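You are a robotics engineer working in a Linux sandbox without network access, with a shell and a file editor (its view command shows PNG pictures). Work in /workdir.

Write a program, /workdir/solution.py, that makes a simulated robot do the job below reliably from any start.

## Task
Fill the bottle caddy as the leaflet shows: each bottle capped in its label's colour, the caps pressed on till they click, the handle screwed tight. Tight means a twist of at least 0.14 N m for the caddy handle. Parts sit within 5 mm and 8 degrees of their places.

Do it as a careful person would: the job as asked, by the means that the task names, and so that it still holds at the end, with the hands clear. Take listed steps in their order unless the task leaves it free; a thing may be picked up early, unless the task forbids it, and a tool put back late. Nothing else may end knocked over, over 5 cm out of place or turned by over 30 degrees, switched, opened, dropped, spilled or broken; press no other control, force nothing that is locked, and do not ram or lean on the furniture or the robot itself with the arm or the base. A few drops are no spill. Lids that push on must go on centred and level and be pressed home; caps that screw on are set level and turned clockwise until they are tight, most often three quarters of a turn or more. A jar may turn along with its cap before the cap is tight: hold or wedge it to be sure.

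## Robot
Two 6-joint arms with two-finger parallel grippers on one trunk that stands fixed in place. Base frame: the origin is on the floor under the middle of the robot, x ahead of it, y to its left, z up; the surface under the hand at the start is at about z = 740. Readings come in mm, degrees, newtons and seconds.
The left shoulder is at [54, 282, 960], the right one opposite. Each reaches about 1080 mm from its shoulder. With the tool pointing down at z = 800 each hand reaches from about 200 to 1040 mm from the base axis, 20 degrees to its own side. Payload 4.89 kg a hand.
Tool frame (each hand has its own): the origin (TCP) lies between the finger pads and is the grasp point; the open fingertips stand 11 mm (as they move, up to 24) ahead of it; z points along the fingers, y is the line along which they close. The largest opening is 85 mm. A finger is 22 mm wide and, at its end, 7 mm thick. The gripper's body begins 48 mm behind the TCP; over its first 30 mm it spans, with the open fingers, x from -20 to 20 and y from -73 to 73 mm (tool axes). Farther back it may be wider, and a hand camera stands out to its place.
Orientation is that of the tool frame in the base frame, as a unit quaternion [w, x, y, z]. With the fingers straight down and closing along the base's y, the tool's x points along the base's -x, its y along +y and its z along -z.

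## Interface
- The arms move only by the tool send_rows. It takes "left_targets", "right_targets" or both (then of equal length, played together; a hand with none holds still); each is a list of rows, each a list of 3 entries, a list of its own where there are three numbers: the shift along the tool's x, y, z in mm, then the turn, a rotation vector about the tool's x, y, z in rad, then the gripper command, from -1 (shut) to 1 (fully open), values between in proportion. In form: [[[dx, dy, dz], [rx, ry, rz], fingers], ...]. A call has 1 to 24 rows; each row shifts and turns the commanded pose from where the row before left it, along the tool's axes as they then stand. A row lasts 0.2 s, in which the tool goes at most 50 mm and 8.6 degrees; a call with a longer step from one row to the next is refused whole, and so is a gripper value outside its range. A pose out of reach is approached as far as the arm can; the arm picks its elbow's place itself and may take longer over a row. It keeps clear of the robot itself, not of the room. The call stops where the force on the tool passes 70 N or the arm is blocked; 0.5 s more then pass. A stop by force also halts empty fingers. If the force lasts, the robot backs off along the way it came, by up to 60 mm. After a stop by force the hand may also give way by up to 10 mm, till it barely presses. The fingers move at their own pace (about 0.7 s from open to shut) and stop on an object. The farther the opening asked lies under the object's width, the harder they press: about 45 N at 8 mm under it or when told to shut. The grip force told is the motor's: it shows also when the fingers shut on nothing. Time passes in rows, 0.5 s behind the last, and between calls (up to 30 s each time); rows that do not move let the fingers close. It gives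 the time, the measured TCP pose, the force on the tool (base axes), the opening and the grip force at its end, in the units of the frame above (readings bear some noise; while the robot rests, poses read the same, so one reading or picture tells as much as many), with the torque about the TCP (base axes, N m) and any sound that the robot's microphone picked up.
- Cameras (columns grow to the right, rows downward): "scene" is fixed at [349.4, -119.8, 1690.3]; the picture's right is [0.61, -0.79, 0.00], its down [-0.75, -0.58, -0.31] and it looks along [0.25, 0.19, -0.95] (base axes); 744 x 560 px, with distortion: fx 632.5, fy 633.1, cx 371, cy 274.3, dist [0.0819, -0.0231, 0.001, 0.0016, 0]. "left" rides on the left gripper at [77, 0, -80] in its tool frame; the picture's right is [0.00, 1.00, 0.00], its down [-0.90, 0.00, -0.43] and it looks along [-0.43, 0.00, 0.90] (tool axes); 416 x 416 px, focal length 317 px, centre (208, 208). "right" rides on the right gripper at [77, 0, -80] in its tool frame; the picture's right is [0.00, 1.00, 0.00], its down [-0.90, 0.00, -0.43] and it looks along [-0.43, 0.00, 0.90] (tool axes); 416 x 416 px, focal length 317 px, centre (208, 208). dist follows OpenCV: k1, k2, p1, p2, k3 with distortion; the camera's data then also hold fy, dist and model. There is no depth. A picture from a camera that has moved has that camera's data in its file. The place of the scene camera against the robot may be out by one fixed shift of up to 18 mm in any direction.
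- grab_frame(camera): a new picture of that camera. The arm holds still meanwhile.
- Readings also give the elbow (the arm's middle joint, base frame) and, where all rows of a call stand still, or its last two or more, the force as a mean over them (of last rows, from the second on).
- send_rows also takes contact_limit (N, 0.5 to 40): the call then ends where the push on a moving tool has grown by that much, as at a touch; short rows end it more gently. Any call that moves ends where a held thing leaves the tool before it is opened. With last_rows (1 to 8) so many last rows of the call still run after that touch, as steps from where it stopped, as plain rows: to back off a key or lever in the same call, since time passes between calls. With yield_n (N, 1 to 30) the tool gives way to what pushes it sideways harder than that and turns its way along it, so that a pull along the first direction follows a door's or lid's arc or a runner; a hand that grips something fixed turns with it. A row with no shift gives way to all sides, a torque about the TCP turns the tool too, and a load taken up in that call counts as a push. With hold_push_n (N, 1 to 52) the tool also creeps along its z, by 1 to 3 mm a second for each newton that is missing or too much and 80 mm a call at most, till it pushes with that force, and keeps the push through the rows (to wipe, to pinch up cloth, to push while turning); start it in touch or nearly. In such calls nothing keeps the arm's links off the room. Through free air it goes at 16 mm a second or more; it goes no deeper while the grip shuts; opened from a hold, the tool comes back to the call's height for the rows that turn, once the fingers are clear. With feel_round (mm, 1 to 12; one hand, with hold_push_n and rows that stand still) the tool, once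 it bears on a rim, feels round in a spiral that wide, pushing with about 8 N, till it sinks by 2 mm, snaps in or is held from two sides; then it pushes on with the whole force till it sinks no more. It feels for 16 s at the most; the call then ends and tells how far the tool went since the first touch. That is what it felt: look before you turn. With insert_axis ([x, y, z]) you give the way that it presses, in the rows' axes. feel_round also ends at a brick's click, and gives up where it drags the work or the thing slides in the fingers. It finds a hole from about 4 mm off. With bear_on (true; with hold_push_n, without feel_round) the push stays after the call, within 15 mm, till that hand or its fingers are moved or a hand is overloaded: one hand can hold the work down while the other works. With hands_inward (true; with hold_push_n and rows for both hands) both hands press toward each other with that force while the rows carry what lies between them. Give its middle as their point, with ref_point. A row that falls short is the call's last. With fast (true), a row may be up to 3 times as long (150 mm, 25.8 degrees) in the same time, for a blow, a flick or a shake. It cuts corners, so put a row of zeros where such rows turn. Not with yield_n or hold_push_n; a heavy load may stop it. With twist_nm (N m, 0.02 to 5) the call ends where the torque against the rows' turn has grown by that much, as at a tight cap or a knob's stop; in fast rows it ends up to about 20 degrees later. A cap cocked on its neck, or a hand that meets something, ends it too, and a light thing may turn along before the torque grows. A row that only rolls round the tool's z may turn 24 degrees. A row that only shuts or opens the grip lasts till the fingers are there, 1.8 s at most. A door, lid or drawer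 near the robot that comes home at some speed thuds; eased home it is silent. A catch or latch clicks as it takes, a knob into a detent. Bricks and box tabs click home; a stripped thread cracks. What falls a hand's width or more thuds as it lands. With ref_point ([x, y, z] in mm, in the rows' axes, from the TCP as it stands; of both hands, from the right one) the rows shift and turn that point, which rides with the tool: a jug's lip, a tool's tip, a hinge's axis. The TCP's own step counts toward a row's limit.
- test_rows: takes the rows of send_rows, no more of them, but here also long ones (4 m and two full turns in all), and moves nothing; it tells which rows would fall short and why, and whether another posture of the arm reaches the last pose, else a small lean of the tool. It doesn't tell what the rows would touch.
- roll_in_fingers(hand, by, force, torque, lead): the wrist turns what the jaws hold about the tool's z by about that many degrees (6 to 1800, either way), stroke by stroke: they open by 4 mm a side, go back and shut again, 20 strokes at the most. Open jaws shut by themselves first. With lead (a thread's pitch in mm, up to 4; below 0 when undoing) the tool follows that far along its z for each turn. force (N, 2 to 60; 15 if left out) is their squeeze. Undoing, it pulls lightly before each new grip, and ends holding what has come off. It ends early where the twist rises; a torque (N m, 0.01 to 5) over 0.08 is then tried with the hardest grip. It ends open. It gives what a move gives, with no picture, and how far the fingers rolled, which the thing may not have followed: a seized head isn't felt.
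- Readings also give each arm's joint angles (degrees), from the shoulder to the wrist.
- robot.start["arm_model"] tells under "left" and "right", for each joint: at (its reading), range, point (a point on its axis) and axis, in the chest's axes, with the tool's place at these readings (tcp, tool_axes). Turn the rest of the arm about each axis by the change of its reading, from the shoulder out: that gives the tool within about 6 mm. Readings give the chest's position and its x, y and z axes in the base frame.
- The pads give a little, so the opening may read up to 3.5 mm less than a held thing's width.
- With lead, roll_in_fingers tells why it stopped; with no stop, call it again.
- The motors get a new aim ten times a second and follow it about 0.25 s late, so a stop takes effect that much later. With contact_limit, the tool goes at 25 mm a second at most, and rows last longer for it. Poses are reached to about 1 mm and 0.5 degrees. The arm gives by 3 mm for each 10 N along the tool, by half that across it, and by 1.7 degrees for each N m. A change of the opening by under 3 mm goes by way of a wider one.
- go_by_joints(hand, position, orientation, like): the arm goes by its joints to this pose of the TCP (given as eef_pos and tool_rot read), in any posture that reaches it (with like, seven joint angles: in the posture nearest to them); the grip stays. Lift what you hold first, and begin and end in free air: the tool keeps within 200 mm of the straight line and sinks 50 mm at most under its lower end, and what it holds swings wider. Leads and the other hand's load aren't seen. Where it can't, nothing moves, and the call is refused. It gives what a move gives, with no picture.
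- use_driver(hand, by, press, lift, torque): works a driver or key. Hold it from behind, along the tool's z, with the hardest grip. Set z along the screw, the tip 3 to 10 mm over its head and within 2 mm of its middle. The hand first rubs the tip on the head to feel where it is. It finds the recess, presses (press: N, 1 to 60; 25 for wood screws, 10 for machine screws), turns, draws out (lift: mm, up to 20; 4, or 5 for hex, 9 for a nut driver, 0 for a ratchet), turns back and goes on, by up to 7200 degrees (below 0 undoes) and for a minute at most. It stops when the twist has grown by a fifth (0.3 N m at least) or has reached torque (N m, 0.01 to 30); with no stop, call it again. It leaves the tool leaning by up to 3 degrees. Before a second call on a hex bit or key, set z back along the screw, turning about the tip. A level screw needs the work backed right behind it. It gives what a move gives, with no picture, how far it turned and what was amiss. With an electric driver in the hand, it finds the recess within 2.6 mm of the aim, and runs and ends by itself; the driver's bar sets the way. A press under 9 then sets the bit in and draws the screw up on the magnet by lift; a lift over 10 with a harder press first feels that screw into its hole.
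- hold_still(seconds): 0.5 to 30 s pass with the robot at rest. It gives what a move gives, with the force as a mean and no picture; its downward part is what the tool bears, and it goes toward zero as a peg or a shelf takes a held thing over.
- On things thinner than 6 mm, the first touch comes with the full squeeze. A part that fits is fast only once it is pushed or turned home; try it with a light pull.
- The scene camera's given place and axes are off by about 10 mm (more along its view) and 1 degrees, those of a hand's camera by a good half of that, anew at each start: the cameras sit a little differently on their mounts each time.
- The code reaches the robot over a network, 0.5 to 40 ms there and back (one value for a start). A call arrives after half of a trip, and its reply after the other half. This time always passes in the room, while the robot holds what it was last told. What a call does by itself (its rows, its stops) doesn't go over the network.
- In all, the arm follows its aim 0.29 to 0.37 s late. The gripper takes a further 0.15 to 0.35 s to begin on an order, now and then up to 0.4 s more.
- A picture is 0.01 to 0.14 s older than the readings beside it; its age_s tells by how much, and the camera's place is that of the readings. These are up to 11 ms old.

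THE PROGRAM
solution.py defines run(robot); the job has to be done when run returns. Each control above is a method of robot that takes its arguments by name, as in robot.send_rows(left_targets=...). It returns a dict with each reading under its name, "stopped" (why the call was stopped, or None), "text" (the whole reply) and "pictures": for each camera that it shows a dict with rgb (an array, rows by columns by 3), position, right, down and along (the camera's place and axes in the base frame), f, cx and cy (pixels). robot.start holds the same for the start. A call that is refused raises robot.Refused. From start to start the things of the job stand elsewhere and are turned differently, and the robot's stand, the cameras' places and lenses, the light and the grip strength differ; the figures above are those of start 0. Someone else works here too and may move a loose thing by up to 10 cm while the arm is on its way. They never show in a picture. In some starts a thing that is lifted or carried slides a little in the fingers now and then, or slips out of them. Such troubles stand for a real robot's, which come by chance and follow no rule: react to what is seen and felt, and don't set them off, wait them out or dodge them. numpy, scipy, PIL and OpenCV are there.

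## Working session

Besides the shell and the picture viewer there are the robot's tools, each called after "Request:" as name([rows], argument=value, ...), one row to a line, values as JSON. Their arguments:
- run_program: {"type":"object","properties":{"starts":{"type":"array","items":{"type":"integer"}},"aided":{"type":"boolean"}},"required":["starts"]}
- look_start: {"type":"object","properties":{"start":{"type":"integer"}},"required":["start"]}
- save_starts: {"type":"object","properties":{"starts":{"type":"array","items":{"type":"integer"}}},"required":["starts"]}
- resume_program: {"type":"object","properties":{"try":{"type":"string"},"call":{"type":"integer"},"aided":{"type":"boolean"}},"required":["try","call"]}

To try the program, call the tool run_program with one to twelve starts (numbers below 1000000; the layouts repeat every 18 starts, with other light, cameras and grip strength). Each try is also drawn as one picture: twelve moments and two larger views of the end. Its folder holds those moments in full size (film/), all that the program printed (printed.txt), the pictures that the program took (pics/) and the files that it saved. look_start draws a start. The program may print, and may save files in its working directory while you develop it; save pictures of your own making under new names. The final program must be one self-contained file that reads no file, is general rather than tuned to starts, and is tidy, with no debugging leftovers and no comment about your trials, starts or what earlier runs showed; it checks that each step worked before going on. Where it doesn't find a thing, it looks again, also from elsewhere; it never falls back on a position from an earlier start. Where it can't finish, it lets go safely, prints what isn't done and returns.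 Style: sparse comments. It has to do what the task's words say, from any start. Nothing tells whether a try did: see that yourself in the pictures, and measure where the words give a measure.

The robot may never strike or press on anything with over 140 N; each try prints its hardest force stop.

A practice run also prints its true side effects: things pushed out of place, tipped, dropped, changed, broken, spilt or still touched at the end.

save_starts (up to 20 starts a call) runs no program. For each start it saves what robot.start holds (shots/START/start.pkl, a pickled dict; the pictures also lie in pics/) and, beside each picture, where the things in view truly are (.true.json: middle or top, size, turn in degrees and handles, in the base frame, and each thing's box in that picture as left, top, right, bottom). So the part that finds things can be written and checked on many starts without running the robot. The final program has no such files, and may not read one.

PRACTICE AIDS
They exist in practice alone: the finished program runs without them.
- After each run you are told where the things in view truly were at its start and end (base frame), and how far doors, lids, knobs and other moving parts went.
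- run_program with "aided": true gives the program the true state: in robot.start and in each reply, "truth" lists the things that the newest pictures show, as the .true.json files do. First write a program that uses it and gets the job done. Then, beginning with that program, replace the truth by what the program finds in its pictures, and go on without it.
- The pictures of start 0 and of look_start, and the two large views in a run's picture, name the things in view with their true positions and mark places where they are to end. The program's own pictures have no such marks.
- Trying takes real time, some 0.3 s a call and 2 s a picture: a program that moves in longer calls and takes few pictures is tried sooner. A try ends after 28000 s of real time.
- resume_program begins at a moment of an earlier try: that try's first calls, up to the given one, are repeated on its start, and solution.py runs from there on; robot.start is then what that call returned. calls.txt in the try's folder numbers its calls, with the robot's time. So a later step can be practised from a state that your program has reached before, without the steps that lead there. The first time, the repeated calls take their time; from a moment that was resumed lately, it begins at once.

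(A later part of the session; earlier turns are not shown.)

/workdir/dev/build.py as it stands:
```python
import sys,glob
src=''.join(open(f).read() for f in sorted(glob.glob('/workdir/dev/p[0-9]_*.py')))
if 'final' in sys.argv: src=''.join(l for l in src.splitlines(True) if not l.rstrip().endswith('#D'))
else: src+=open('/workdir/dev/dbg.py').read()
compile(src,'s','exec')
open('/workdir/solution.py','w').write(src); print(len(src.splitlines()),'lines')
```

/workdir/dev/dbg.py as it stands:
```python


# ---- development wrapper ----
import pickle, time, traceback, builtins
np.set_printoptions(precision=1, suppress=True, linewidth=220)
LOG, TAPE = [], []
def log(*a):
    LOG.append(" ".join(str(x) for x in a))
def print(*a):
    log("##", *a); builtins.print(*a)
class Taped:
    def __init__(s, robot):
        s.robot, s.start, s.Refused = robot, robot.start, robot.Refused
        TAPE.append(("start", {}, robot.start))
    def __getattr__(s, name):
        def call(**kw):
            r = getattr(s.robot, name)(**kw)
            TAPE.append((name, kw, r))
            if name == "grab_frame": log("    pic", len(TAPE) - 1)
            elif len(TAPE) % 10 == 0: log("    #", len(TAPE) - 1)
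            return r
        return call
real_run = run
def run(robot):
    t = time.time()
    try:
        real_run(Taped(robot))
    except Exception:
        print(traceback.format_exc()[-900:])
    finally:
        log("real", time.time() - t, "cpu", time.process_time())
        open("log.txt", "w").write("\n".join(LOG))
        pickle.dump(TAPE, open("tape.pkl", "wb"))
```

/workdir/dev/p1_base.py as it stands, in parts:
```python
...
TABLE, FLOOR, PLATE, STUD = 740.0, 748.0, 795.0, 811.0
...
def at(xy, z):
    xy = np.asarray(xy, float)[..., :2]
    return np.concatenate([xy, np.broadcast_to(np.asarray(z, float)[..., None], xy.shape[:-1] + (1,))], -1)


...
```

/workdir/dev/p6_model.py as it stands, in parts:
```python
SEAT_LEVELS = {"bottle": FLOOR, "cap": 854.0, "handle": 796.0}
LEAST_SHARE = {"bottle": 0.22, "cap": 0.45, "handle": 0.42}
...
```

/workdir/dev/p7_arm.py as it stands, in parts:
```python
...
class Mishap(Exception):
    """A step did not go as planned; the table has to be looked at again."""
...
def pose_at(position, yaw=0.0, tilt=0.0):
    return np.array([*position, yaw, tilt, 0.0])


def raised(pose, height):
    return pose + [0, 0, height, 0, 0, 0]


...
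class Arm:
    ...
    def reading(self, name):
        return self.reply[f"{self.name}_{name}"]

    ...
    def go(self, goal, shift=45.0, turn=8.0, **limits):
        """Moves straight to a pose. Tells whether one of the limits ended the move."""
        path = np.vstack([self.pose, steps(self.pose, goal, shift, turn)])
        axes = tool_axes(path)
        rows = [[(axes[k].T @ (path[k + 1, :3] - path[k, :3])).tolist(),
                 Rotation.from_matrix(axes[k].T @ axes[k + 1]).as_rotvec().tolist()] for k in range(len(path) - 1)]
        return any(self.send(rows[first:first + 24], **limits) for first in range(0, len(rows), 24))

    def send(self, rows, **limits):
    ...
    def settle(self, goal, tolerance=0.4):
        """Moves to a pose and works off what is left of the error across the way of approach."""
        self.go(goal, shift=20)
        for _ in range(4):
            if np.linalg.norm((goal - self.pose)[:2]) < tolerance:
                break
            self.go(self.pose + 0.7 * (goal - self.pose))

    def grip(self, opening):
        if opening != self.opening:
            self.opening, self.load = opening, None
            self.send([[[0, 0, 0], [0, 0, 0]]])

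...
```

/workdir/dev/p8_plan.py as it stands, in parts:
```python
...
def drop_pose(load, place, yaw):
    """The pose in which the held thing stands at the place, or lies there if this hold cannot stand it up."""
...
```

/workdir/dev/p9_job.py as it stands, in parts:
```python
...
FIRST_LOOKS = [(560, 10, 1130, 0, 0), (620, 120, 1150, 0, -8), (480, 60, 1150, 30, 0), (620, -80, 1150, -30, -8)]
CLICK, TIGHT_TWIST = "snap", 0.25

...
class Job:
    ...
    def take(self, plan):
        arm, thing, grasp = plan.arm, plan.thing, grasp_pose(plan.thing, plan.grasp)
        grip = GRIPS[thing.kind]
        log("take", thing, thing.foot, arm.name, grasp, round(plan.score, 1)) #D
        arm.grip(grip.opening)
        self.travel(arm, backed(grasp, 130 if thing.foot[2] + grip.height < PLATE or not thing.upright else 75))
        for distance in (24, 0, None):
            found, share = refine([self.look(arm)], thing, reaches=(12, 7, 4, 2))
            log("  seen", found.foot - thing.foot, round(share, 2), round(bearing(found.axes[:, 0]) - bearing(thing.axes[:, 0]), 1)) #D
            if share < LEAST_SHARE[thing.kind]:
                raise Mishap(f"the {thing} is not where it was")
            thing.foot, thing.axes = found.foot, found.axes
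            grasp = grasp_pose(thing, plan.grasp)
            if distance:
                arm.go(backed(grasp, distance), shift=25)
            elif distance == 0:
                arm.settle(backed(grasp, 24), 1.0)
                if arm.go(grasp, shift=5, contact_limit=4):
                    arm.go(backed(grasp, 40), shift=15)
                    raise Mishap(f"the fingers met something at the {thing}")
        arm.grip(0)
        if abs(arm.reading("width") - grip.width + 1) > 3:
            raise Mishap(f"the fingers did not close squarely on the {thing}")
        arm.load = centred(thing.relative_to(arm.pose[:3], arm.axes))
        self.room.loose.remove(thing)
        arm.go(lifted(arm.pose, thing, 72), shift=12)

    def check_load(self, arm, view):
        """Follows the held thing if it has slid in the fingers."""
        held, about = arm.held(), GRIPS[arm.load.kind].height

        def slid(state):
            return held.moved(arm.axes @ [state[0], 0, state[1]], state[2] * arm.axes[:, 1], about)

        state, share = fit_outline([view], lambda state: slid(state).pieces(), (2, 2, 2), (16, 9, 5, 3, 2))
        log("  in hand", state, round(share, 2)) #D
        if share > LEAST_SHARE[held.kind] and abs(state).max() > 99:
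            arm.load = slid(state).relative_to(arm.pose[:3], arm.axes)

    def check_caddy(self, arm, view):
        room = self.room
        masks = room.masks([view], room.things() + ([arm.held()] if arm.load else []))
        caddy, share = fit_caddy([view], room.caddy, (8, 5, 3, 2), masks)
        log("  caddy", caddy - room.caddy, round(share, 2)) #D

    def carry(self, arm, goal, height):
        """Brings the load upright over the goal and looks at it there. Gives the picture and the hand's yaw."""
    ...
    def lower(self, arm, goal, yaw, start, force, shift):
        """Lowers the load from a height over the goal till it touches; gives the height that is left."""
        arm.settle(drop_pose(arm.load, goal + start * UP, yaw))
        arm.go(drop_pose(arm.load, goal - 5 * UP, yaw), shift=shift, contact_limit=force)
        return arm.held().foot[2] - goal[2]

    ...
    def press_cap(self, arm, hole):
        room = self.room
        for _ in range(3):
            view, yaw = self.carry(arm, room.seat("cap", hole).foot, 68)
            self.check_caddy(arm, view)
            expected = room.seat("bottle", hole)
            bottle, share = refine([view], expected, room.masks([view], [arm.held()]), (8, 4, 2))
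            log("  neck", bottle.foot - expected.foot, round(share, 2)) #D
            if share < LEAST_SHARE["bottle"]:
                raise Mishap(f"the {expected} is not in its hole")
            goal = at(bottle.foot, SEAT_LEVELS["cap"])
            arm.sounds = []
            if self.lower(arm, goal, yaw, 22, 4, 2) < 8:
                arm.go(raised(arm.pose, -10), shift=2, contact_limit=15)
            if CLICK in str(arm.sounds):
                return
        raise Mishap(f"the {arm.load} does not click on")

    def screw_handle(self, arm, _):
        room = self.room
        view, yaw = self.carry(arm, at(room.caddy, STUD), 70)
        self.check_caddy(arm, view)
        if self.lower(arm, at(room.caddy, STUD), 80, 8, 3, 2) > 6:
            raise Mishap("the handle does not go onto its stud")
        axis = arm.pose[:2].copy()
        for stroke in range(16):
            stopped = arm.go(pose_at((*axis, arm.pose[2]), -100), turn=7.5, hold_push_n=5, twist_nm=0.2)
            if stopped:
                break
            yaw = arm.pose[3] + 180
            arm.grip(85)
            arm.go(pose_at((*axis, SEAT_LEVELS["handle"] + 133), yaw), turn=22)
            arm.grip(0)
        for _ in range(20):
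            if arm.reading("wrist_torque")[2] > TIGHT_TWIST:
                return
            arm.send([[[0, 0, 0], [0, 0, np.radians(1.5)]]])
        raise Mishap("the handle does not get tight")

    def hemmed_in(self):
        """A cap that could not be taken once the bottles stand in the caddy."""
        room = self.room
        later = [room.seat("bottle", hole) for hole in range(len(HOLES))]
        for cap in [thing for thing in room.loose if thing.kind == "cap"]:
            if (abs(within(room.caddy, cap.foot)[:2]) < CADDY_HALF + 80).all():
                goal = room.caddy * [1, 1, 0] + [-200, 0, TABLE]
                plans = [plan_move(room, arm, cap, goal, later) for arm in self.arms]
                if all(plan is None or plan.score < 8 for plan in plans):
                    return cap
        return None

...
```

```bash
cd /workdir/dev; python3 - <<'E'
s=open('p9_job.py').read()
s=s.replace('''            if share < LEAST_SHARE[thing.kind]:
                raise Mishap(f"the {thing} is not where it was")''','''            if share < STILL_THERE:
                raise Mishap(f"the {thing} is not where it was")''')
s=s.replace('CLICK, TIGHT_TWIST = "snap", 0.25','CLICK, TIGHT_TWIST, STILL_THERE = "snap", 0.2, 0.22')
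old=s[s.index('    def screw_handle'):s.index('    def hemmed_in')]
new='''    def screw_handle(self, arm, _):
        room = self.room
        view, _ = self.carry(arm, at(room.caddy, STUD), 70)
        self.check_caddy(arm, view)
        start = room.caddy[2] + 96
        if self.lower(arm, at(room.caddy, STUD - 3), start, 9, 3, 2) > 1:
            arm.go(raised(arm.pose, -5), shift=2, contact_limit=3)
        axis = drop_pose(arm.load, at(room.caddy, STUD), start)[:2]
        for _ in range(16):
            if any(arm.go(pose_at((*axis, arm.pose[2]), start - turn), turn=7.6, hold_push_n=5, twist_nm=0.16) for turn in (60, 120, 180)):
                break
            arm.grip(85)
            regrip = pose_at((*axis, SEAT_LEVELS["handle"] + 133), arm.pose[3] + 180)
            arm.go(regrip, turn=22)
            arm.settle(regrip, 0.7)
            arm.grip(0)
        firm = 0
        for _ in range(30):
            arm.send([[[0, 0, 0], [0, 0, np.radians(1.2)]]])
            twist = arm.reading("wrist_torque")[2]
            firm = firm + 1 if twist > TIGHT_TWIST else 0
            if firm >= 5 or twist > 0.35:
                return
        raise Mishap("the handle does not get tight")

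'''
s=s.replace(old,new).replace("self.lower(arm, goal, yaw, 22, 4, 2)","self.lower(arm, goal, yaw, 20, 4, 2)")
s=s.replace("(2, 2, 2), (16, 9, 5, 3, 2))","(1, 2, 1), (6, 3, 2))")
open('p9_job.py','w').write(s)
E
cat > sumlog.py <<'E'
import sys,glob,re
for d in sorted(glob.glob(f'/workdir/runs/{sys.argv[1]}*'),key=lambda d:int(d.split('start')[1])):
    try: L=open(d+'/log.txt').read().split('\n')
    except: print(d,'no log'); continue
    o=[]; cur=''; z=[]
    for i,l in enumerate(L):
        if l.startswith('take'): w=l.split(); cur=w[1][0]+w[2][0] if w[1]!='handle' else 'h'; o.append(cur)
        if 'changed by as much' in l or ("'contact_limit': 6" in l):
            m=re.findall(r'-?\d+\.?\d*',l); zz=float(m[3])
            if "limit': 6" in l and abs(zz-879.5)>2.5 or "limit': 4" in l and abs(zz-883)>3: o.append(f'<z{zz:.0f}>')
        if l.startswith('##'): o.append('['+l[3:].replace('Looking again: ','')+f' @{i}]')
        if l.startswith('  tight'): o.append('TIGHT')
        if l.startswith('real'): o.append(f'{float(l.split()[1]):.0f}s')
    print(d.split('/')[-1],' '.join(o))
E
python3 build.py; python3 sumlog.py 013
```

```text
1291 lines
013_start0 gb rb bb yb gb rb bb <z885> yb gc rc bc yc gc rc bc yc h [17 done @630] 835s
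013_start3 gb rb bb yb gb rb bb yb gc rc bc yc gc rc bc [the blue cap is not where it was. @553] bc yc h [17 done @743] 959s
```

Request:
run_program(starts=[19,20,22,23,24,25,27,29,30,31,32,34])

```text
start 19: the program ran to its end; ended at 769 s after 541 calls; force stops 0; side effects: none; picture: runs/014_start19/film.png
truly, at the start (base frame, mm): bottle caddy middle [746.0, -24.0, 775.0], turned -90.0 degrees; small vinegar bottle middle [746.0, 192.0, 801.0], turned 150.0 degrees; small vinegar bottle middle [563.0, -339.0, 801.0], turned -64.0 degrees; small soy sauce bottle middle [857.0, -225.0, 801.0], turned -115.0 degrees; small soy sauce bottle middle [646.0, 231.0, 801.0], turned 52.0 degrees; small fish sauce bottle middle [472.0, 151.0, 801.0], turned -58.0 degrees; small fish sauce bottle middle [720.0, -236.0, 801.0], turned 150.0 degrees; small cooking oil bottle middle [517.0, -15.0, 801.0], turned 139.0 degrees; small cooking oil bottle middle [578.0, -157.0, 801.0], turned 96.0 degrees; bottle cap middle [584.0, -42.0, 749.0], turned 154.0 degrees; bottle cap middle [812.0, 285.0, 749.0], turned 89.0 degrees; bottle cap middle [876.0, 46.0, 749.0], turned 34.0 degrees; bottle cap middle [632.0, -27.0, 749.0], turned -93.0 degrees; bottle cap middle [749.0, -303.0, 749.0], turned -84.0 degrees; bottle cap middle [814.0, 165.0, 749.0], turned 48.0 degrees; bottle cap middle [566.0, 65.0, 749.0], turned 76.0 degrees
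truly, at the end (base frame, mm): bottle caddy middle [746.0, -24.0, 775.0], turned -90.0 degrees; small vinegar bottle middle [785.0, 73.0, 809.0], turned 150.0 degrees; small vinegar bottle middle [706.0, 71.0, 809.0], turned -64.0 degrees; small soy sauce bottle middle [709.0, 7.0, 809.0], turned -115.0 degrees; small soy sauce bottle middle [785.0, 7.0, 809.0], turned 52.0 degrees; small fish sauce bottle middle [708.0, -54.0, 809.0], turned -58.0 degrees; small fish sauce bottle middle [784.0, -56.0, 809.0], turned 150.0 degrees; small cooking oil bottle middle [708.0, -121.0, 809.0], turned 139.0 degrees; small cooking oil bottle middle [783.0, -120.0, 809.0], turned 97.0 degrees; bottle cap middle [706.0, 71.0, 863.0], turned 154.0 degrees; bottle cap middle [785.0, 73.0, 863.0], turned 148.0 degrees; bottle cap middle [785.0, 7.0, 863.0], turned 34.0 degrees; bottle cap middle [709.0, 7.0, 863.0], turned -93.0 degrees; bottle cap middle [708.0, -54.0, 863.0], turned -129.0 degrees; bottle cap middle [784.0, -56.0, 863.0], turned 108.0 degrees; bottle cap middle [708.0, -121.0, 863.0], turned 76.0 degrees
17 done

start 20: the program ran to its end; ended at 757 s after 546 calls; force stops 0; side effects: none; picture: runs/014_start20/film.png
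truly, at the start (base frame, mm): bottle caddy middle [613.0, 131.0, 775.0], turned -89.0 degrees; small vinegar bottle middle [486.0, 34.0, 801.0], turned 136.0 degrees; small vinegar bottle middle [808.0, -133.0, 801.0], turned 71.0 degrees; small soy sauce bottle middle [667.0, -89.0, 801.0], turned 83.0 degrees; small soy sauce bottle middle [469.0, 313.0, 801.0], turned -89.0 degrees; small fish sauce bottle middle [499.0, 412.0, 801.0], turned 64.0 degrees; small fish sauce bottle middle [351.0, -100.0, 801.0], turned 48.0 degrees; small cooking oil bottle middle [695.0, 365.0, 801.0], turned 90.0 degrees; small cooking oil bottle middle [463.0, -47.0, 801.0], turned -16.0 degrees; bottle cap middle [483.0, 209.0, 749.0], turned -60.0 degrees; bottle cap middle [602.0, 316.0, 749.0], turned 129.0 degrees; bottle cap middle [728.0, 94.0, 749.0], turned 32.0 degrees; bottle cap middle [609.0, -74.0, 749.0], turned -169.0 degrees; bottle cap middle [384.0, -22.0, 749.0], turned -25.0 degrees; bottle cap middle [766.0, 422.0, 749.0], turned 170.0 degrees; bottle cap middle [387.0, 106.0, 749.0], turned -108.0 degrees
truly, at the end (base frame, mm): bottle caddy middle [613.0, 131.0, 775.0], turned -89.0 degrees; small vinegar bottle middle [650.0, 228.0, 809.0], turned 135.0 degrees; small vinegar bottle middle [574.0, 225.0, 809.0], turned 146.0 degrees; small soy sauce bottle middle [576.0, 165.0, 809.0], turned 83.0 degrees; small soy sauce bottle middle [651.0, 163.0, 809.0], turned -90.0 degrees; small fish sauce bottle middle [652.0, 99.0, 809.0], turned 64.0 degrees; small fish sauce bottle middle [576.0, 100.0, 809.0], turned 48.0 degrees; small cooking oil bottle middle [652.0, 37.0, 809.0], turned 90.0 degrees; small cooking oil bottle middle [578.0,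 34.0, 809.0], turned -16.0 degrees; bottle cap middle [650.0, 228.0, 863.0], turned -60.0 degrees; bottle cap middle [574.0, 225.0, 863.0], turned -156.0 degrees; bottle cap middle [651.0, 163.0, 863.0], turned 34.0 degrees; bottle cap middle [576.0, 165.0, 863.0], turned 175.0 degrees; bottle cap middle [576.0, 100.0, 863.0], turned -25.0 degrees; bottle cap middle [652.0, 99.0, 863.0], turned -175.0 degrees; bottle cap middle [578.0, 34.0, 863.0], turned -108.0 degrees
Looking again: the green bottle slipped out of the fingers.
17 done

start 22: the program ran to its end; ended at 680 s after 476 calls; force stops 0; side effects: none; picture: runs/014_start22/film.png
truly, at the start (base frame, mm): bottle caddy middle [737.0, 10.0, 775.0], turned -87.0 degrees; small vinegar bottle middle [591.0, 104.0, 801.0], turned -38.0 degrees; small vinegar bottle middle [381.0, -135.0, 801.0], turned 44.0 degrees; small soy sauce bottle middle [755.0, -204.0, 801.0], turned -18.0 degrees; small soy sauce bottle middle [785.0, 254.0, 801.0], turned 135.0 degrees; small fish sauce bottle middle [637.0, 186.0, 801.0], turned 94.0 degrees; small fish sauce bottle middle [672.0, -199.0, 801.0], turned 20.0 degrees; small cooking oil bottle middle [480.0, 172.0, 801.0], turned 174.0 degrees; small cooking oil bottle middle [858.0, -288.0, 801.0], turned -39.0 degrees; bottle cap middle [535.0, -93.0, 749.0], turned 44.0 degrees; bottle cap middle [417.0, 131.0, 749.0], turned 141.0 degrees; bottle cap middle [855.0, 338.0, 749.0], turned -90.0 degrees; bottle cap middle [591.0, -29.0, 749.0], turned -66.0 degrees; bottle cap middle [494.0, 103.0, 749.0], turned 72.0 degrees; bottle cap middle [540.0, 29.0, 749.0], turned -49.0 degrees; bottle cap middle [501.0, 318.0, 749.0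], turned 75.0 degrees
truly, at the end (base frame, mm): bottle caddy middle [737.0, 10.0, 775.0], turned -87.0 degrees; small vinegar bottle middle [769.0, 107.0, 809.0], turned -38.0 degrees; small vinegar bottle middle [695.0, 103.0, 809.0], turned 44.0 degrees; small soy sauce bottle middle [699.0, 40.0, 809.0], turned -18.0 degrees; small soy sauce bottle middle [772.0, 44.0, 809.0], turned 136.0 degrees; small fish sauce bottle middle [702.0, -24.0, 809.0], turned 94.0 degrees; small fish sauce bottle middle [778.0, -19.0, 809.0], turned 20.0 degrees; small cooking oil bottle middle [702.0, -88.0, 809.0], turned 174.0 degrees; small cooking oil bottle middle [780.0, -85.0, 809.0], turned -40.0 degrees; bottle cap middle [695.0, 103.0, 863.0], turned 43.0 degrees; bottle cap middle [769.0, 107.0, 863.0], turned 141.0 degrees; bottle cap middle [772.0, 44.0, 863.0], turned -44.0 degrees; bottle cap middle [699.0, 40.0, 863.0], turned -66.0 degrees; bottle cap middle [778.0, -19.0, 863.0], turned 72.0 degrees; bottle cap middle [702.0, -24.0, 863.0], turned -49.0 degrees; bottle cap middle [780.0, -85.0, 863.0], turned 119.0 degrees
17 done

start 23: the program ran to its end; ended at 722 s after 519 calls; force stops 0; side effects: none; picture: runs/014_start23/film.png
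truly, at the start (base frame, mm): bottle caddy middle [706.0, -73.0, 775.0], turned -79.0 degrees; small vinegar bottle middle [800.0, 228.0, 801.0], turned 136.0 degrees; small vinegar bottle middle [677.0, -344.0, 801.0], turned 0.0 degrees; small soy sauce bottle middle [550.0, -243.0, 801.0], turned 133.0 degrees; small soy sauce bottle middle [524.0, 36.0, 801.0], turned -97.0 degrees; small fish sauce bottle middle [570.0, 200.0, 801.0], turned 3.0 degrees; small fish sauce bottle middle [734.0, -273.0, 801.0], turned 35.0 degrees; small cooking oil bottle middle [704.0, 184.0, 801.0], turned 85.0 degrees; small cooking oil bottle middle [780.0, -353.0, 801.0], turned -15.0 degrees; bottle cap middle [567.0, 136.0, 749.0], turned -14.0 degrees; bottle cap middle [801.0, 141.0, 749.0], turned -126.0 degrees; bottle cap middle [503.0, 197.0, 749.0], turned -147.0 degrees; bottle cap middle [545.0, -109.0, 749.0], turned -150.0 degrees; bottle cap middle [883.0, -357.0, 749.0], turned 159.0 degrees; bottle cap middle [628.0, 147.0, 749.0], turned 35.0 degrees; bottle cap middle [497.0, -304.0, 749.0], turned 10.0 degrees
truly, at the end (base frame, mm): bottle caddy middle [706.0, -73.0, 775.0], turned -79.0 degrees; small vinegar bottle middle [649.0, 15.0, 809.0], turned 136.0 degrees; small vinegar bottle middle [725.0, 30.0, 809.0], turned 0.0 degrees; small soy sauce bottle middle [739.0, -33.0, 809.0], turned 134.0 degrees; small soy sauce bottle middle [662.0, -50.0, 809.0], turned -97.0 degrees; small fish sauce bottle middle [674.0, -112.0, 809.0], turned 3.0 degrees; small fish sauce bottle middle [750.0, -98.0, 809.0], turned 35.0 degrees; small cooking oil bottle middle [686.0, -174.0, 809.0], turned 85.0 degrees; small cooking oil bottle middle [763.0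, -160.0, 809.0], turned -15.0 degrees; bottle cap middle [649.0, 15.0, 863.0], turned -13.0 degrees; bottle cap middle [725.0, 30.0, 863.0], turned -127.0 degrees; bottle cap middle [739.0, -33.0, 863.0], turned -147.0 degrees; bottle cap middle [662.0, -50.0, 863.0], turned 136.0 degrees; bottle cap middle [674.0, -112.0, 863.0], turned 99.0 degrees; bottle cap middle [750.0, -98.0, 863.0], turned 35.0 degrees; bottle cap middle [763.0, -160.0, 863.0], turned 10.0 degrees
Looking again: the green cap is no longer where it was.
17 done

start 24: the program ran to its end; ended at 689 s after 501 calls; force stops 0; side effects: none; picture: runs/014_start24/film.png
truly, at the start (base frame, mm): bottle caddy middle [741.0, 86.0, 775.0], turned -98.0 degrees; small vinegar bottle middle [881.0, 383.0, 801.0], turned 52.0 degrees; small vinegar bottle middle [676.0, -202.0, 801.0], turned 151.0 degrees; small soy sauce bottle middle [806.0, -103.0, 801.0], turned 45.0 degrees; small soy sauce bottle middle [574.0, 109.0, 801.0], turned 1.0 degrees; small fish sauce bottle middle [701.0, 350.0, 801.0], turned 155.0 degrees; small fish sauce bottle middle [712.0, -118.0, 801.0], turned 16.0 degrees; small cooking oil bottle middle [495.0, 362.0, 801.0], turned -163.0 degrees; small cooking oil bottle middle [860.0, -200.0, 801.0], turned -48.0 degrees; bottle cap middle [604.0, 205.0, 749.0], turned 174.0 degrees; bottle cap middle [428.0, 127.0, 749.0], turned -2.0 degrees; bottle cap middle [471.0, 262.0, 749.0], turned 79.0 degrees; bottle cap middle [570.0, -79.0, 749.0], turned 163.0 degrees; bottle cap middle [531.0, -27.0, 749.0], turned 162.0 degrees; bottle cap middle [538.0, 230.0, 749.0], turned 149.0 degrees; bottle cap middle [562.0, 38.0, 749.0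], turned 124.0 degrees
truly, at the end (base frame, mm): bottle caddy middle [741.0, 86.0, 775.0], turned -98.0 degrees; small vinegar bottle middle [794.0, 176.0, 809.0], turned 48.0 degrees; small vinegar bottle middle [716.0, 188.0, 809.0], turned 150.0 degrees; small soy sauce bottle middle [708.0, 122.0, 809.0], turned 45.0 degrees; small soy sauce bottle middle [785.0, 112.0, 809.0], turned 0.0 degrees; small fish sauce bottle middle [775.0, 50.0, 809.0], turned 155.0 degrees; small fish sauce bottle middle [700.0, 61.0, 809.0], turned 16.0 degrees; small cooking oil bottle middle [764.0, -13.0, 809.0], turned -165.0 degrees; small cooking oil bottle middle [689.0, -4.0, 809.0], turned -48.0 degrees; bottle cap middle [794.0, 176.0, 863.0], turned 174.0 degrees; bottle cap middle [716.0, 188.0, 863.0], turned -1.0 degrees; bottle cap middle [785.0, 112.0, 863.0], turned 78.0 degrees; bottle cap middle [708.0, 122.0, 863.0], turned 176.0 degrees; bottle cap middle [700.0, 61.0, 863.0], turned 161.0 degrees; bottle cap middle [775.0, 50.0, 863.0], turned 148.0 degrees; bottle cap middle [689.0, -4.0, 863.0], turned 124.0 degrees
17 done

start 25: the program ran to its end; ended at 3749 s after 2750 calls; force stops 0; side effects: none; picture: runs/014_start25/film.png
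truly, at the start (base frame, mm): bottle caddy middle [609.0, -34.0, 775.0], turned -90.0 degrees; small vinegar bottle middle [344.0, 95.0, 801.0], turned 99.0 degrees; small vinegar bottle middle [692.0, -249.0, 801.0], turned -3.0 degrees; small soy sauce bottle middle [817.0, -312.0, 801.0], turned -121.0 degrees; small soy sauce bottle middle [569.0, 219.0, 801.0], turned -141.0 degrees; small fish sauce bottle middle [661.0, 163.0, 801.0], turned -77.0 degrees; small fish sauce bottle middle [471.0, -80.0, 801.0], turned 86.0 degrees; small cooking oil bottle middle [425.0, 281.0, 801.0], turned 170.0 degrees; small cooking oil bottle middle [528.0, -216.0, 801.0], turned -9.0 degrees; bottle cap middle [461.0, 101.0, 749.0], turned 96.0 degrees; bottle cap middle [705.0, 257.0, 749.0], turned -43.0 degrees; bottle cap middle [378.0, -13.0, 749.0], turned 127.0 degrees; bottle cap middle [438.0, -12.0, 749.0], turned 30.0 degrees; bottle cap middle [633.0, -217.0, 749.0], turned -96.0 degrees; bottle cap middle [508.0, 136.0, 749.0], turned -94.0 degrees; bottle cap middle [725.0, -29.0, 749.0], turned 101.0 degrees
truly, at the end (base frame, mm): bottle caddy middle [609.0, -34.0, 775.0], turned -90.0 degrees; small vinegar bottle middle [344.0, 95.0, 801.0], turned 99.0 degrees; small vinegar bottle middle [692.0, -249.0, 801.0], turned -3.0 degrees; small soy sauce bottle middle [817.0, -312.0, 801.0], turned -121.0 degrees; small soy sauce bottle middle [569.0, 219.0, 801.0], turned -141.0 degrees; small fish sauce bottle middle [661.0, 163.0, 801.0], turned -77.0 degrees; small fish sauce bottle middle [471.0, -80.0, 801.0], turned 86.0 degrees; small cooking oil bottle middle [425.0, 281.0, 801.0], turned 170.0 degrees; small cooking oil bottle middle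 [528.0, -216.0, 801.0], turned -9.0 degrees; bottle cap middle [461.0, 101.0, 749.0], turned 96.0 degrees; bottle cap middle [705.0, 257.0, 749.0], turned -43.0 degrees; bottle cap middle [378.0, -13.0, 749.0], turned 127.0 degrees; bottle cap middle [438.0, -12.0, 749.0], turned 30.0 degrees; bottle cap middle [633.0, -217.0, 749.0], turned -96.0 degrees; bottle cap middle [508.0, 136.0, 749.0], turned -94.0 degrees; bottle cap middle [725.0, -29.0, 749.0], turned 101.0 degrees
g again: the yellow cap is not where it was.
Looking again: the yellow cap is not where it was.
Looking again: the yellow cap is not where it was.
Looking again: the yellow cap is not where it was.
Looking again: the yellow cap is not where it was.
Looking again: the yellow cap is not where it was.
Looking again: the yellow cap is not where it was.
Looking again: the yellow cap is not where it was.
Looking again: the yellow cap is not where it was.
Looking again: the yellow cap is not where it was.
Looking again: the yellow cap is not where it was.
Looking again: the yellow cap is not where it was.
Looking again: the yellow cap is not where it was.
Looking again: the yellow cap is not where it was.
Looking again: the yellow cap is not where it was.
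Looking again: the yellow cap is not where it was.
Looking again: the yellow cap is not where it was.
Looking again: the yellow cap is not where it was.
Looking again: the yellow cap is not where it was.
Looking again: the yellow cap is not where it was.
Looking again: the yellow cap is not where it was.
Looking again: the yellow cap is not where it was.
Looking again: the yellow cap is not where it was.
Looking again: the yellow cap is not where it was.
Looking again: the yellow cap is not where it was.
Looking again: the yellow cap is not where it was.
Looking again: the yellow cap is not where it was.
Looking again: the yellow cap is not where it was.
Looking again: the yellow cap is not where it was.
Looking again: the yellow cap is not where it was.
Looking again: the yellow cap is not where it was.
Looking again: the yellow cap is not where it was.
Looking again: the yellow cap is not where it was.
Looking again: the yellow cap is not where it was.
Looking again: the yellow cap is not where it was.
Looking again: the yellow cap is not where it was.
Looking again: the yellow cap is not where it was.
Looking again: the yellow cap is not where it was.
Looking again: the yellow cap is not where it was.
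Looking again: the yellow cap is not where it was.
Looking again: the yellow cap is not where it was.
Looking again: the yellow cap is not where it was.
Looking again: the yellow cap is not where it was.
Looking again: the yellow cap is not where it was.
Looking again: the yellow cap is not where it was.
Looking again: the yellow cap is not where it was.
Looking again: the yellow cap is not where it was.
Looking again: the yellow cap is not where it was.
Looking again: the yellow cap is not where it was.
0 done

start 27: the program ran to its end; ended at 837 s after 541 calls; force stops 0; side effects: none; picture: runs/014_start27/film.png
truly, at the start (base frame, mm): bottle caddy middle [619.0, 109.0, 775.0], turned -91.0 degrees; small vinegar bottle middle [466.0, 130.0, 801.0], turned 127.0 degrees; small vinegar bottle middle [383.0, -132.0, 801.0], turned 152.0 degrees; small soy sauce bottle middle [687.0, -159.0, 801.0], turned -16.0 degrees; small soy sauce bottle middle [520.0, 366.0, 801.0], turned 150.0 degrees; small fish sauce bottle middle [359.0, 340.0, 801.0], turned 76.0 degrees; small fish sauce bottle middle [448.0, -7.0, 801.0], turned 103.0 degrees; small cooking oil bottle middle [793.0, 368.0, 801.0], turned -73.0 degrees; small cooking oil bottle middle [641.0, -89.0, 801.0], turned 177.0 degrees; bottle cap middle [671.0, 295.0, 749.0], turned -13.0 degrees; bottle cap middle [594.0, 326.0, 749.0], turned 30.0 degrees; bottle cap middle [462.0, 212.0, 749.0], turned -23.0 degrees; bottle cap middle [858.0, -199.0, 749.0], turned 45.0 degrees; bottle cap middle [379.0, -199.0, 749.0], turned -48.0 degrees; bottle cap middle [467.0, 49.0, 749.0], turned -88.0 degrees; bottle cap middle [341.0, 120.0, 749.0], turned 22.0 degrees
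truly, at the end (base frame, mm): bottle caddy middle [619.0, 109.0, 775.0], turned -91.0 degrees; small vinegar bottle middle [658.0, 206.0, 809.0], turned 127.0 degrees; small vinegar bottle middle [583.0, 208.0, 809.0], turned 152.0 degrees; small soy sauce bottle middle [581.0, 141.0, 809.0], turned -16.0 degrees; small soy sauce bottle middle [656.0, 139.0, 809.0], turned 149.0 degrees; small fish sauce bottle middle [656.0, 76.0, 809.0], turned 76.0 degrees; small fish sauce bottle middle [579.0, 78.0, 809.0], turned 104.0 degrees; small cooking oil bottle middle [655.0, 12.0, 809.0], turned -74.0 degrees; small cooking oil bottle middle [580.0, 13.0, 809.0], turned 178.0 degrees; bottle cap middle [583.0, 208.0, 863.0], turned 62.0 degrees; bottle cap middle [658.0, 206.0, 863.0], turned 42.0 degrees; bottle cap middle [656.0, 139.0, 863.0], turned -24.0 degrees; bottle cap middle [581.0, 141.0, 863.0], turned -15.0 degrees; bottle cap middle [656.0, 76.0, 863.0], turned -48.0 degrees; bottle cap middle [579.0, 78.0, 863.0], turned -87.0 degrees; bottle cap middle [580.0, 13.0, 863.0], turned 22.0 degrees
Looking again: the green cap is no longer where it was.
17 done

start 29: the program ran to its end; ended at 807 s after 580 calls; force stops 0; side effects: none; picture: runs/014_start29/film.png
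truly, at the start (base frame, mm): bottle caddy middle [639.0, -21.0, 775.0], turned -96.0 degrees; small vinegar bottle middle [512.0, 286.0, 801.0], turned -18.0 degrees; small vinegar bottle middle [466.0, -172.0, 801.0], turned -40.0 degrees; small soy sauce bottle middle [630.0, -220.0, 801.0], turned -169.0 degrees; small soy sauce bottle middle [349.0, 63.0, 801.0], turned 165.0 degrees; small fish sauce bottle middle [346.0, 267.0, 801.0], turned -46.0 degrees; small fish sauce bottle middle [394.0, -172.0, 801.0], turned -15.0 degrees; small cooking oil bottle middle [497.0, 121.0, 801.0], turned 90.0 degrees; small cooking oil bottle middle [739.0, -314.0, 801.0], turned -105.0 degrees; bottle cap middle [415.0, 126.0, 749.0], turned 70.0 degrees; bottle cap middle [736.0, 167.0, 749.0], turned 153.0 degrees; bottle cap middle [639.0, 171.0, 749.0], turned -148.0 degrees; bottle cap middle [295.0, -197.0, 749.0], turned -101.0 degrees; bottle cap middle [350.0, -52.0, 749.0], turned 70.0 degrees; bottle cap middle [681.0, 257.0, 749.0], turned -132.0 degrees; bottle cap middle [416.0, -53.0, 749.0], turned 29.0 degrees
truly, at the end (base frame, mm): bottle caddy middle [640.0, -24.0, 775.0], turned -97.0 degrees; small vinegar bottle middle [688.0, 69.0, 809.0], turned -18.0 degrees; small vinegar bottle middle [613.0, 77.0, 809.0], turned -41.0 degrees; small soy sauce bottle middle [683.0, 3.0, 809.0], turned -170.0 degrees; small soy sauce bottle middle [606.0, 12.0, 809.0], turned 164.0 degrees; small fish sauce bottle middle [672.0, -60.0, 809.0], turned -46.0 degrees; small fish sauce bottle middle [599.0, -52.0, 809.0], turned -16.0 degrees; small cooking oil bottle middle [589.0, -113.0, 809.0], turned 89.0 degrees; small cooking oil bottle middle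 [667.0, -124.0, 809.0], turned -105.0 degrees; bottle cap middle [613.0, 77.0, 863.0], turned 70.0 degrees; bottle cap middle [688.0, 69.0, 863.0], turned 168.0 degrees; bottle cap middle [606.0, 12.0, 863.0], turned -74.0 degrees; bottle cap middle [683.0, 3.0, 863.0], turned -105.0 degrees; bottle cap middle [599.0, -52.0, 863.0], turned 70.0 degrees; bottle cap middle [672.0, -60.0, 863.0], turned -132.0 degrees; bottle cap middle [667.0, -124.0, 863.0], turned 29.0 degrees
17 done

start 30: the program ran to its end; ended at 6046 s after 4698 calls; force stops 0; side effects: none; picture: runs/014_start30/film.png
truly, at the start (base frame, mm): bottle caddy middle [710.0, 120.0, 775.0], turned -90.0 degrees; small vinegar bottle middle [611.0, 354.0, 801.0], turned 99.0 degrees; small vinegar bottle middle [770.0, -59.0, 801.0], turned 4.0 degrees; small soy sauce bottle middle [698.0, -88.0, 801.0], turned 68.0 degrees; small soy sauce bottle middle [803.0, 332.0, 801.0], turned 129.0 degrees; small fish sauce bottle middle [878.0, 409.0, 801.0], turned 46.0 degrees; small fish sauce bottle middle [428.0, -79.0, 801.0], turned -159.0 degrees; small cooking oil bottle middle [445.0, 307.0, 801.0], turned 21.0 degrees; small cooking oil bottle middle [833.0, -157.0, 801.0], turned -95.0 degrees; bottle cap middle [833.0, 102.0, 749.0], turned -50.0 degrees; bottle cap middle [506.0, 426.0, 749.0], turned 130.0 degrees; bottle cap middle [523.0, -60.0, 749.0], turned -152.0 degrees; bottle cap middle [542.0, 237.0, 749.0], turned -148.0 degrees; bottle cap middle [536.0, -136.0, 749.0], turned 176.0 degrees; bottle cap middle [548.0, 150.0, 749.0], turned -4.0 degrees; bottle cap middle [568.0, 5.0, 749.0], turned -71.0 degrees
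truly, at the end (base frame, mm): bottle caddy middle [672.0, 160.0, 775.0], turned -90.0 degrees; small vinegar bottle middle [581.0, 339.0, 801.0], turned 105.0 degrees; small vinegar bottle middle [770.0, -59.0, 801.0], turned 4.0 degrees; small soy sauce bottle middle [698.0, -88.0, 801.0], turned 68.0 degrees; small soy sauce bottle middle [803.0, 332.0, 801.0], turned 129.0 degrees; small fish sauce bottle middle [878.0, 409.0, 801.0], turned 46.0 degrees; small fish sauce bottle middle [428.0, -79.0, 801.0], turned -159.0 degrees; small cooking oil bottle middle [445.0, 307.0, 801.0], turned 21.0 degrees; small cooking oil bottle middle [833.0, -157.0, 801.0], turned -95.0 degrees; bottle cap middle [461.0, 12.0, 749.0], turned -95.0 degrees; bottle cap middle [506.0, 426.0, 749.0], turned 130.0 degrees; bottle cap middle [523.0, -60.0, 749.0], turned -152.0 degrees; bottle cap middle [542.0, 237.0, 749.0], turned -148.0 degrees; bottle cap middle [536.0, -136.0, 749.0], turned 176.0 degrees; bottle cap middle [548.0, 150.0, 749.0], turned -4.0 degrees; bottle cap middle [568.0, 5.0, 749.0], turned -71.0 degrees
into its hole.
Looking again: the green bottle does not go into its hole.
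Looking again: the green bottle does not go into its hole.
Looking again: the green bottle does not go into its hole.
Looking again: the green bottle does not go into its hole.
Looking again: the green bottle does not go into its hole.
Looking again: the green bottle does not go into its hole.
Looking again: the green bottle does not go into its hole.
Looking again: the green bottle does not go into its hole.
Looking again: the green bottle does not go into its hole.
Looking again: the green bottle does not go into its hole.
Looking again: the green bottle does not go into its hole.
Looking again: the green bottle does not go into its hole.
Looking again: the green bottle does not go into its hole.
Looking again: the green bottle does not go into its hole.
Looking again: the green bottle does not go into its hole.
Looking again: the green bottle does not go into its hole.
Looking again: the green bottle does not go into its hole.
Looking again: the green bottle does not go into its hole.
Looking again: the green bottle does not go into its hole.
Looking again: the green bottle does not go into its hole.
Looking again: the green bottle does not go into its hole.
Looking again: the green bottle does not go into its hole.
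Looking again: the green bottle does not go into its hole.
Looking again: the green bottle does not go into its hole.
Looking again: the green bottle does not go into its hole.
Looking again: the green bottle does not go into its hole.
Looking again: the green bottle does not go into its hole.
Looking again: the green bottle does not go into its hole.
Looking again: the green bottle does not go into its hole.
Looking again: the green bottle does not go into its hole.
Looking again: the green bottle does not go into its hole.
Looking again: the green bottle does not go into its hole.
Looking again: the green bottle does not go into its hole.
Looking again: the green bottle does not go into its hole.
Looking again: the green bottle does not go into its hole.
Looking again: the green bottle does not go into its hole.
Looking again: the green bottle does not go into its hole.
Looking again: the green bottle does not go into its hole.
Looking again: the green bottle does not go into its hole.
Looking again: the green bottle does not go into its hole.
Looking again: the green bottle does not go into its hole.
Looking again: the green bottle does not go into its hole.
0 done

start 31: the program ran to its end; ended at 845 s after 577 calls; force stops 0; side effects: none; picture: runs/014_start31/film.png
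truly, at the start (base frame, mm): bottle caddy middle [713.0, -21.0, 775.0], turned -88.0 degrees; small vinegar bottle middle [805.0, 155.0, 801.0], turned 2.0 degrees; small vinegar bottle middle [629.0, -210.0, 801.0], turned 94.0 degrees; small soy sauce bottle middle [698.0, -286.0, 801.0], turned -166.0 degrees; small soy sauce bottle middle [709.0, 183.0, 801.0], turned -40.0 degrees; small fish sauce bottle middle [513.0, 18.0, 801.0], turned 13.0 degrees; small fish sauce bottle middle [444.0, -224.0, 801.0], turned 138.0 degrees; small cooking oil bottle middle [842.0, 244.0, 801.0], turned -91.0 degrees; small cooking oil bottle middle [818.0, -290.0, 801.0], turned -139.0 degrees; bottle cap middle [412.0, -64.0, 749.0], turned -49.0 degrees; bottle cap middle [531.0, 112.0, 749.0], turned -13.0 degrees; bottle cap middle [607.0, 180.0, 749.0], turned 130.0 degrees; bottle cap middle [581.0, -119.0, 749.0], turned 87.0 degrees; bottle cap middle [839.0, -152.0, 749.0], turned 69.0 degrees; bottle cap middle [621.0, 250.0, 749.0], turned 44.0 degrees; bottle cap middle [482.0, -137.0, 749.0], turned -142.0 degrees
truly, at the end (base frame, mm): bottle caddy middle [713.0, -21.0, 775.0], turned -88.0 degrees; small vinegar bottle middle [747.0, 78.0, 809.0], turned 2.0 degrees; small vinegar bottle middle [670.0, 73.0, 809.0], turned 101.0 degrees; small soy sauce bottle middle [749.0, 12.0, 809.0], turned -165.0 degrees; small soy sauce bottle middle [674.0, 8.0, 809.0], turned -41.0 degrees; small fish sauce bottle middle [675.0, -53.0, 809.0], turned 13.0 degrees; small fish sauce bottle middle [752.0, -50.0, 809.0], turned 138.0 degrees; small cooking oil bottle middle [678.0, -117.0, 809.0], turned -91.0 degrees; small cooking oil bottle middle [754.0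, -116.0, 809.0], turned -139.0 degrees; bottle cap middle [670.0, 73.0, 863.0], turned -48.0 degrees; bottle cap middle [747.0, 78.0, 863.0], turned -13.0 degrees; bottle cap middle [749.0, 12.0, 863.0], turned 130.0 degrees; bottle cap middle [674.0, 8.0, 863.0], turned 87.0 degrees; bottle cap middle [675.0, -53.0, 863.0], turned 69.0 degrees; bottle cap middle [752.0, -50.0, 863.0], turned 41.0 degrees; bottle cap middle [678.0, -117.0, 863.0], turned -143.0 degrees
Looking again: the green bottle slipped out of the fingers.
Looking again: the blue cap is no longer where it was.
17 done

start 32: the program ran to its end; ended at 722 s after 503 calls; force stops 0; side effects: none; picture: runs/014_start32/film.png
truly, at the start (base frame, mm): bottle caddy middle [780.0, 23.0, 775.0], turned -86.0 degrees; small vinegar bottle middle [488.0, 116.0, 801.0], turned 124.0 degrees; small vinegar bottle middle [545.0, -145.0, 801.0], turned 148.0 degrees; small soy sauce bottle middle [956.0, -290.0, 801.0], turned -137.0 degrees; small soy sauce bottle middle [580.0, 100.0, 801.0], turned -99.0 degrees; small fish sauce bottle middle [632.0, 172.0, 801.0], turned 33.0 degrees; small fish sauce bottle middle [617.0, 24.0, 801.0], turned -14.0 degrees; small cooking oil bottle middle [839.0, 348.0, 801.0], turned 173.0 degrees; small cooking oil bottle middle [853.0, -209.0, 801.0], turned 130.0 degrees; bottle cap middle [594.0, -52.0, 749.0], turned -9.0 degrees; bottle cap middle [478.0, 297.0, 749.0], turned -180.0 degrees; bottle cap middle [656.0, -126.0, 749.0], turned -17.0 degrees; bottle cap middle [523.0, -49.0, 749.0], turned 116.0 degrees; bottle cap middle [707.0, 243.0, 749.0], turned 3.0 degrees; bottle cap middle [828.0, 206.0, 749.0], turned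 35.0 degrees; bottle cap middle [601.0, 255.0, 749.0], turned 0.0 degrees
truly, at the end (base frame, mm): bottle caddy middle [780.0, 23.0, 775.0], turned -86.0 degrees; small vinegar bottle middle [810.0, 121.0, 809.0], turned 124.0 degrees; small vinegar bottle middle [736.0, 118.0, 809.0], turned 148.0 degrees; small soy sauce bottle middle [739.0, 51.0, 809.0], turned -137.0 degrees; small soy sauce bottle middle [815.0, 59.0, 809.0], turned -99.0 degrees; small fish sauce bottle middle [818.0, -6.0, 809.0], turned 33.0 degrees; small fish sauce bottle middle [744.0, -13.0, 809.0], turned -14.0 degrees; small cooking oil bottle middle [747.0, -77.0, 809.0], turned 173.0 degrees; small cooking oil bottle middle [825.0, -70.0, 809.0], turned 133.0 degrees; bottle cap middle [736.0, 118.0, 863.0], turned -9.0 degrees; bottle cap middle [810.0, 121.0, 863.0], turned 180.0 degrees; bottle cap middle [739.0, 51.0, 863.0], turned -17.0 degrees; bottle cap middle [815.0, 59.0, 863.0], turned 112.0 degrees; bottle cap middle [818.0, -6.0, 863.0], turned 3.0 degrees; bottle cap middle [744.0, -13.0, 863.0], turned 49.0 degrees; bottle cap middle [747.0, -77.0, 863.0], turned 0.0 degrees
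17 done

start 34: the program ran to its end; ended at 4329 s after 2701 calls; force stops 0; side effects: none; picture: runs/014_start34/film.png
truly, at the start (base frame, mm): bottle caddy middle [660.0, 20.0, 775.0], turned -90.0 degrees; small vinegar bottle middle [620.0, 215.0, 801.0], turned 155.0 degrees; small vinegar bottle middle [413.0, -124.0, 801.0], turned 154.0 degrees; small soy sauce bottle middle [721.0, -200.0, 801.0], turned -23.0 degrees; small soy sauce bottle middle [499.0, 46.0, 801.0], turned -56.0 degrees; small fish sauce bottle middle [392.0, 40.0, 801.0], turned 21.0 degrees; small fish sauce bottle middle [648.0, -206.0, 801.0], turned 45.0 degrees; small cooking oil bottle middle [627.0, 315.0, 801.0], turned 161.0 degrees; small cooking oil bottle middle [824.0, -255.0, 801.0], turned 173.0 degrees; bottle cap middle [476.0, -138.0, 749.0], turned -143.0 degrees; bottle cap middle [720.0, 307.0, 749.0], turned 32.0 degrees; bottle cap middle [488.0, 285.0, 749.0], turned -158.0 degrees; bottle cap middle [626.0, -276.0, 749.0], turned -119.0 degrees; bottle cap middle [781.0, 96.0, 749.0], turned 87.0 degrees; bottle cap middle [548.0, 263.0, 749.0], turned -72.0 degrees; bottle cap middle [439.0, -39.0, 749.0], turned 20.0 degrees
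truly, at the end (base frame, mm): bottle caddy middle [660.0, 20.0, 775.0], turned -90.0 degrees; small vinegar bottle middle [620.0, 215.0, 801.0], turned 155.0 degrees; small vinegar bottle middle [413.0, -124.0, 801.0], turned 154.0 degrees; small soy sauce bottle middle [721.0, -200.0, 801.0], turned -23.0 degrees; small soy sauce bottle middle [499.0, 46.0, 801.0], turned -56.0 degrees; small fish sauce bottle middle [392.0, 40.0, 801.0], turned 21.0 degrees; small fish sauce bottle middle [648.0, -206.0, 801.0], turned 45.0 degrees; small cooking oil bottle middle [627.0, 315.0, 801.0], turned 161.0 degrees; small cooking oil bottle middle [824.0, -255.0, 801.0], turned 173.0 degrees; bottle cap middle [476.0, -138.0, 749.0], turned -143.0 degrees; bottle cap middle [720.0, 307.0, 749.0], turned 32.0 degrees; bottle cap middle [488.0, 285.0, 749.0], turned -158.0 degrees; bottle cap middle [626.0, -276.0, 749.0], turned -119.0 degrees; bottle cap middle [781.0, 96.0, 749.0], turned 87.0 degrees; bottle cap middle [548.0, 263.0, 749.0], turned -72.0 degrees; bottle cap middle [439.0, -39.0, 749.0], turned 20.0 degrees
g again: the blue cap is not where it was.
Looking again: the blue cap is not where it was.
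Looking again: the blue cap is not where it was.
Looking again: the blue cap is not where it was.
Looking again: the blue cap is not where it was.
Looking again: the blue cap is not where it was.
Looking again: the blue cap is not where it was.
Looking again: the blue cap is not where it was.
Looking again: the blue cap is not where it was.
Looking again: the blue cap is not where it was.
Looking again: the blue cap is not where it was.
Looking again: the blue cap is not where it was.
Looking again: the blue cap is not where it was.
Looking again: the blue cap is not where it was.
Looking again: the blue cap is not where it was.
Looking again: the blue cap is not where it was.
Looking again: the blue cap is not where it was.
Looking again: the blue cap is not where it was.
Looking again: the blue cap is not where it was.
Looking again: the blue cap is not where it was.
Looking again: the blue cap is not where it was.
Looking again: the blue cap is not where it was.
Looking again: the blue cap is not where it was.
Looking again: the blue cap is not where it was.
Looking again: the blue cap is not where it was.
Looking again: the blue cap is not where it was.
Looking again: the blue cap is not where it was.
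Looking again: the blue cap is not where it was.
Looking again: the blue cap is not where it was.
Looking again: the blue cap is not where it was.
Looking again: the blue cap is not where it was.
Looking again: the blue cap is not where it was.
Looking again: the blue cap is not where it was.
Looking again: the blue cap is not where it was.
Looking again: the blue cap is not where it was.
Looking again: the blue cap is not where it was.
Looking again: the blue cap is not where it was.
Looking again: the blue cap is not where it was.
Looking again: the blue cap is not where it was.
Looking again: the blue cap is not where it was.
Looking again: the blue cap is not where it was.
Looking again: the blue cap is not where it was.
Looking again: the blue cap is not where it was.
Looking again: the blue cap is not where it was.
Looking again: the blue cap is not where it was.
Looking again: the blue cap is not where it was.
Looking again: the blue cap is not where it was.
Looking again: the blue cap is not where it was.
Looking again: the blue cap is not where it was.
Looking again: the blue cap is not where it was.
Looking again: the blue cap is not where it was.
0 done
```

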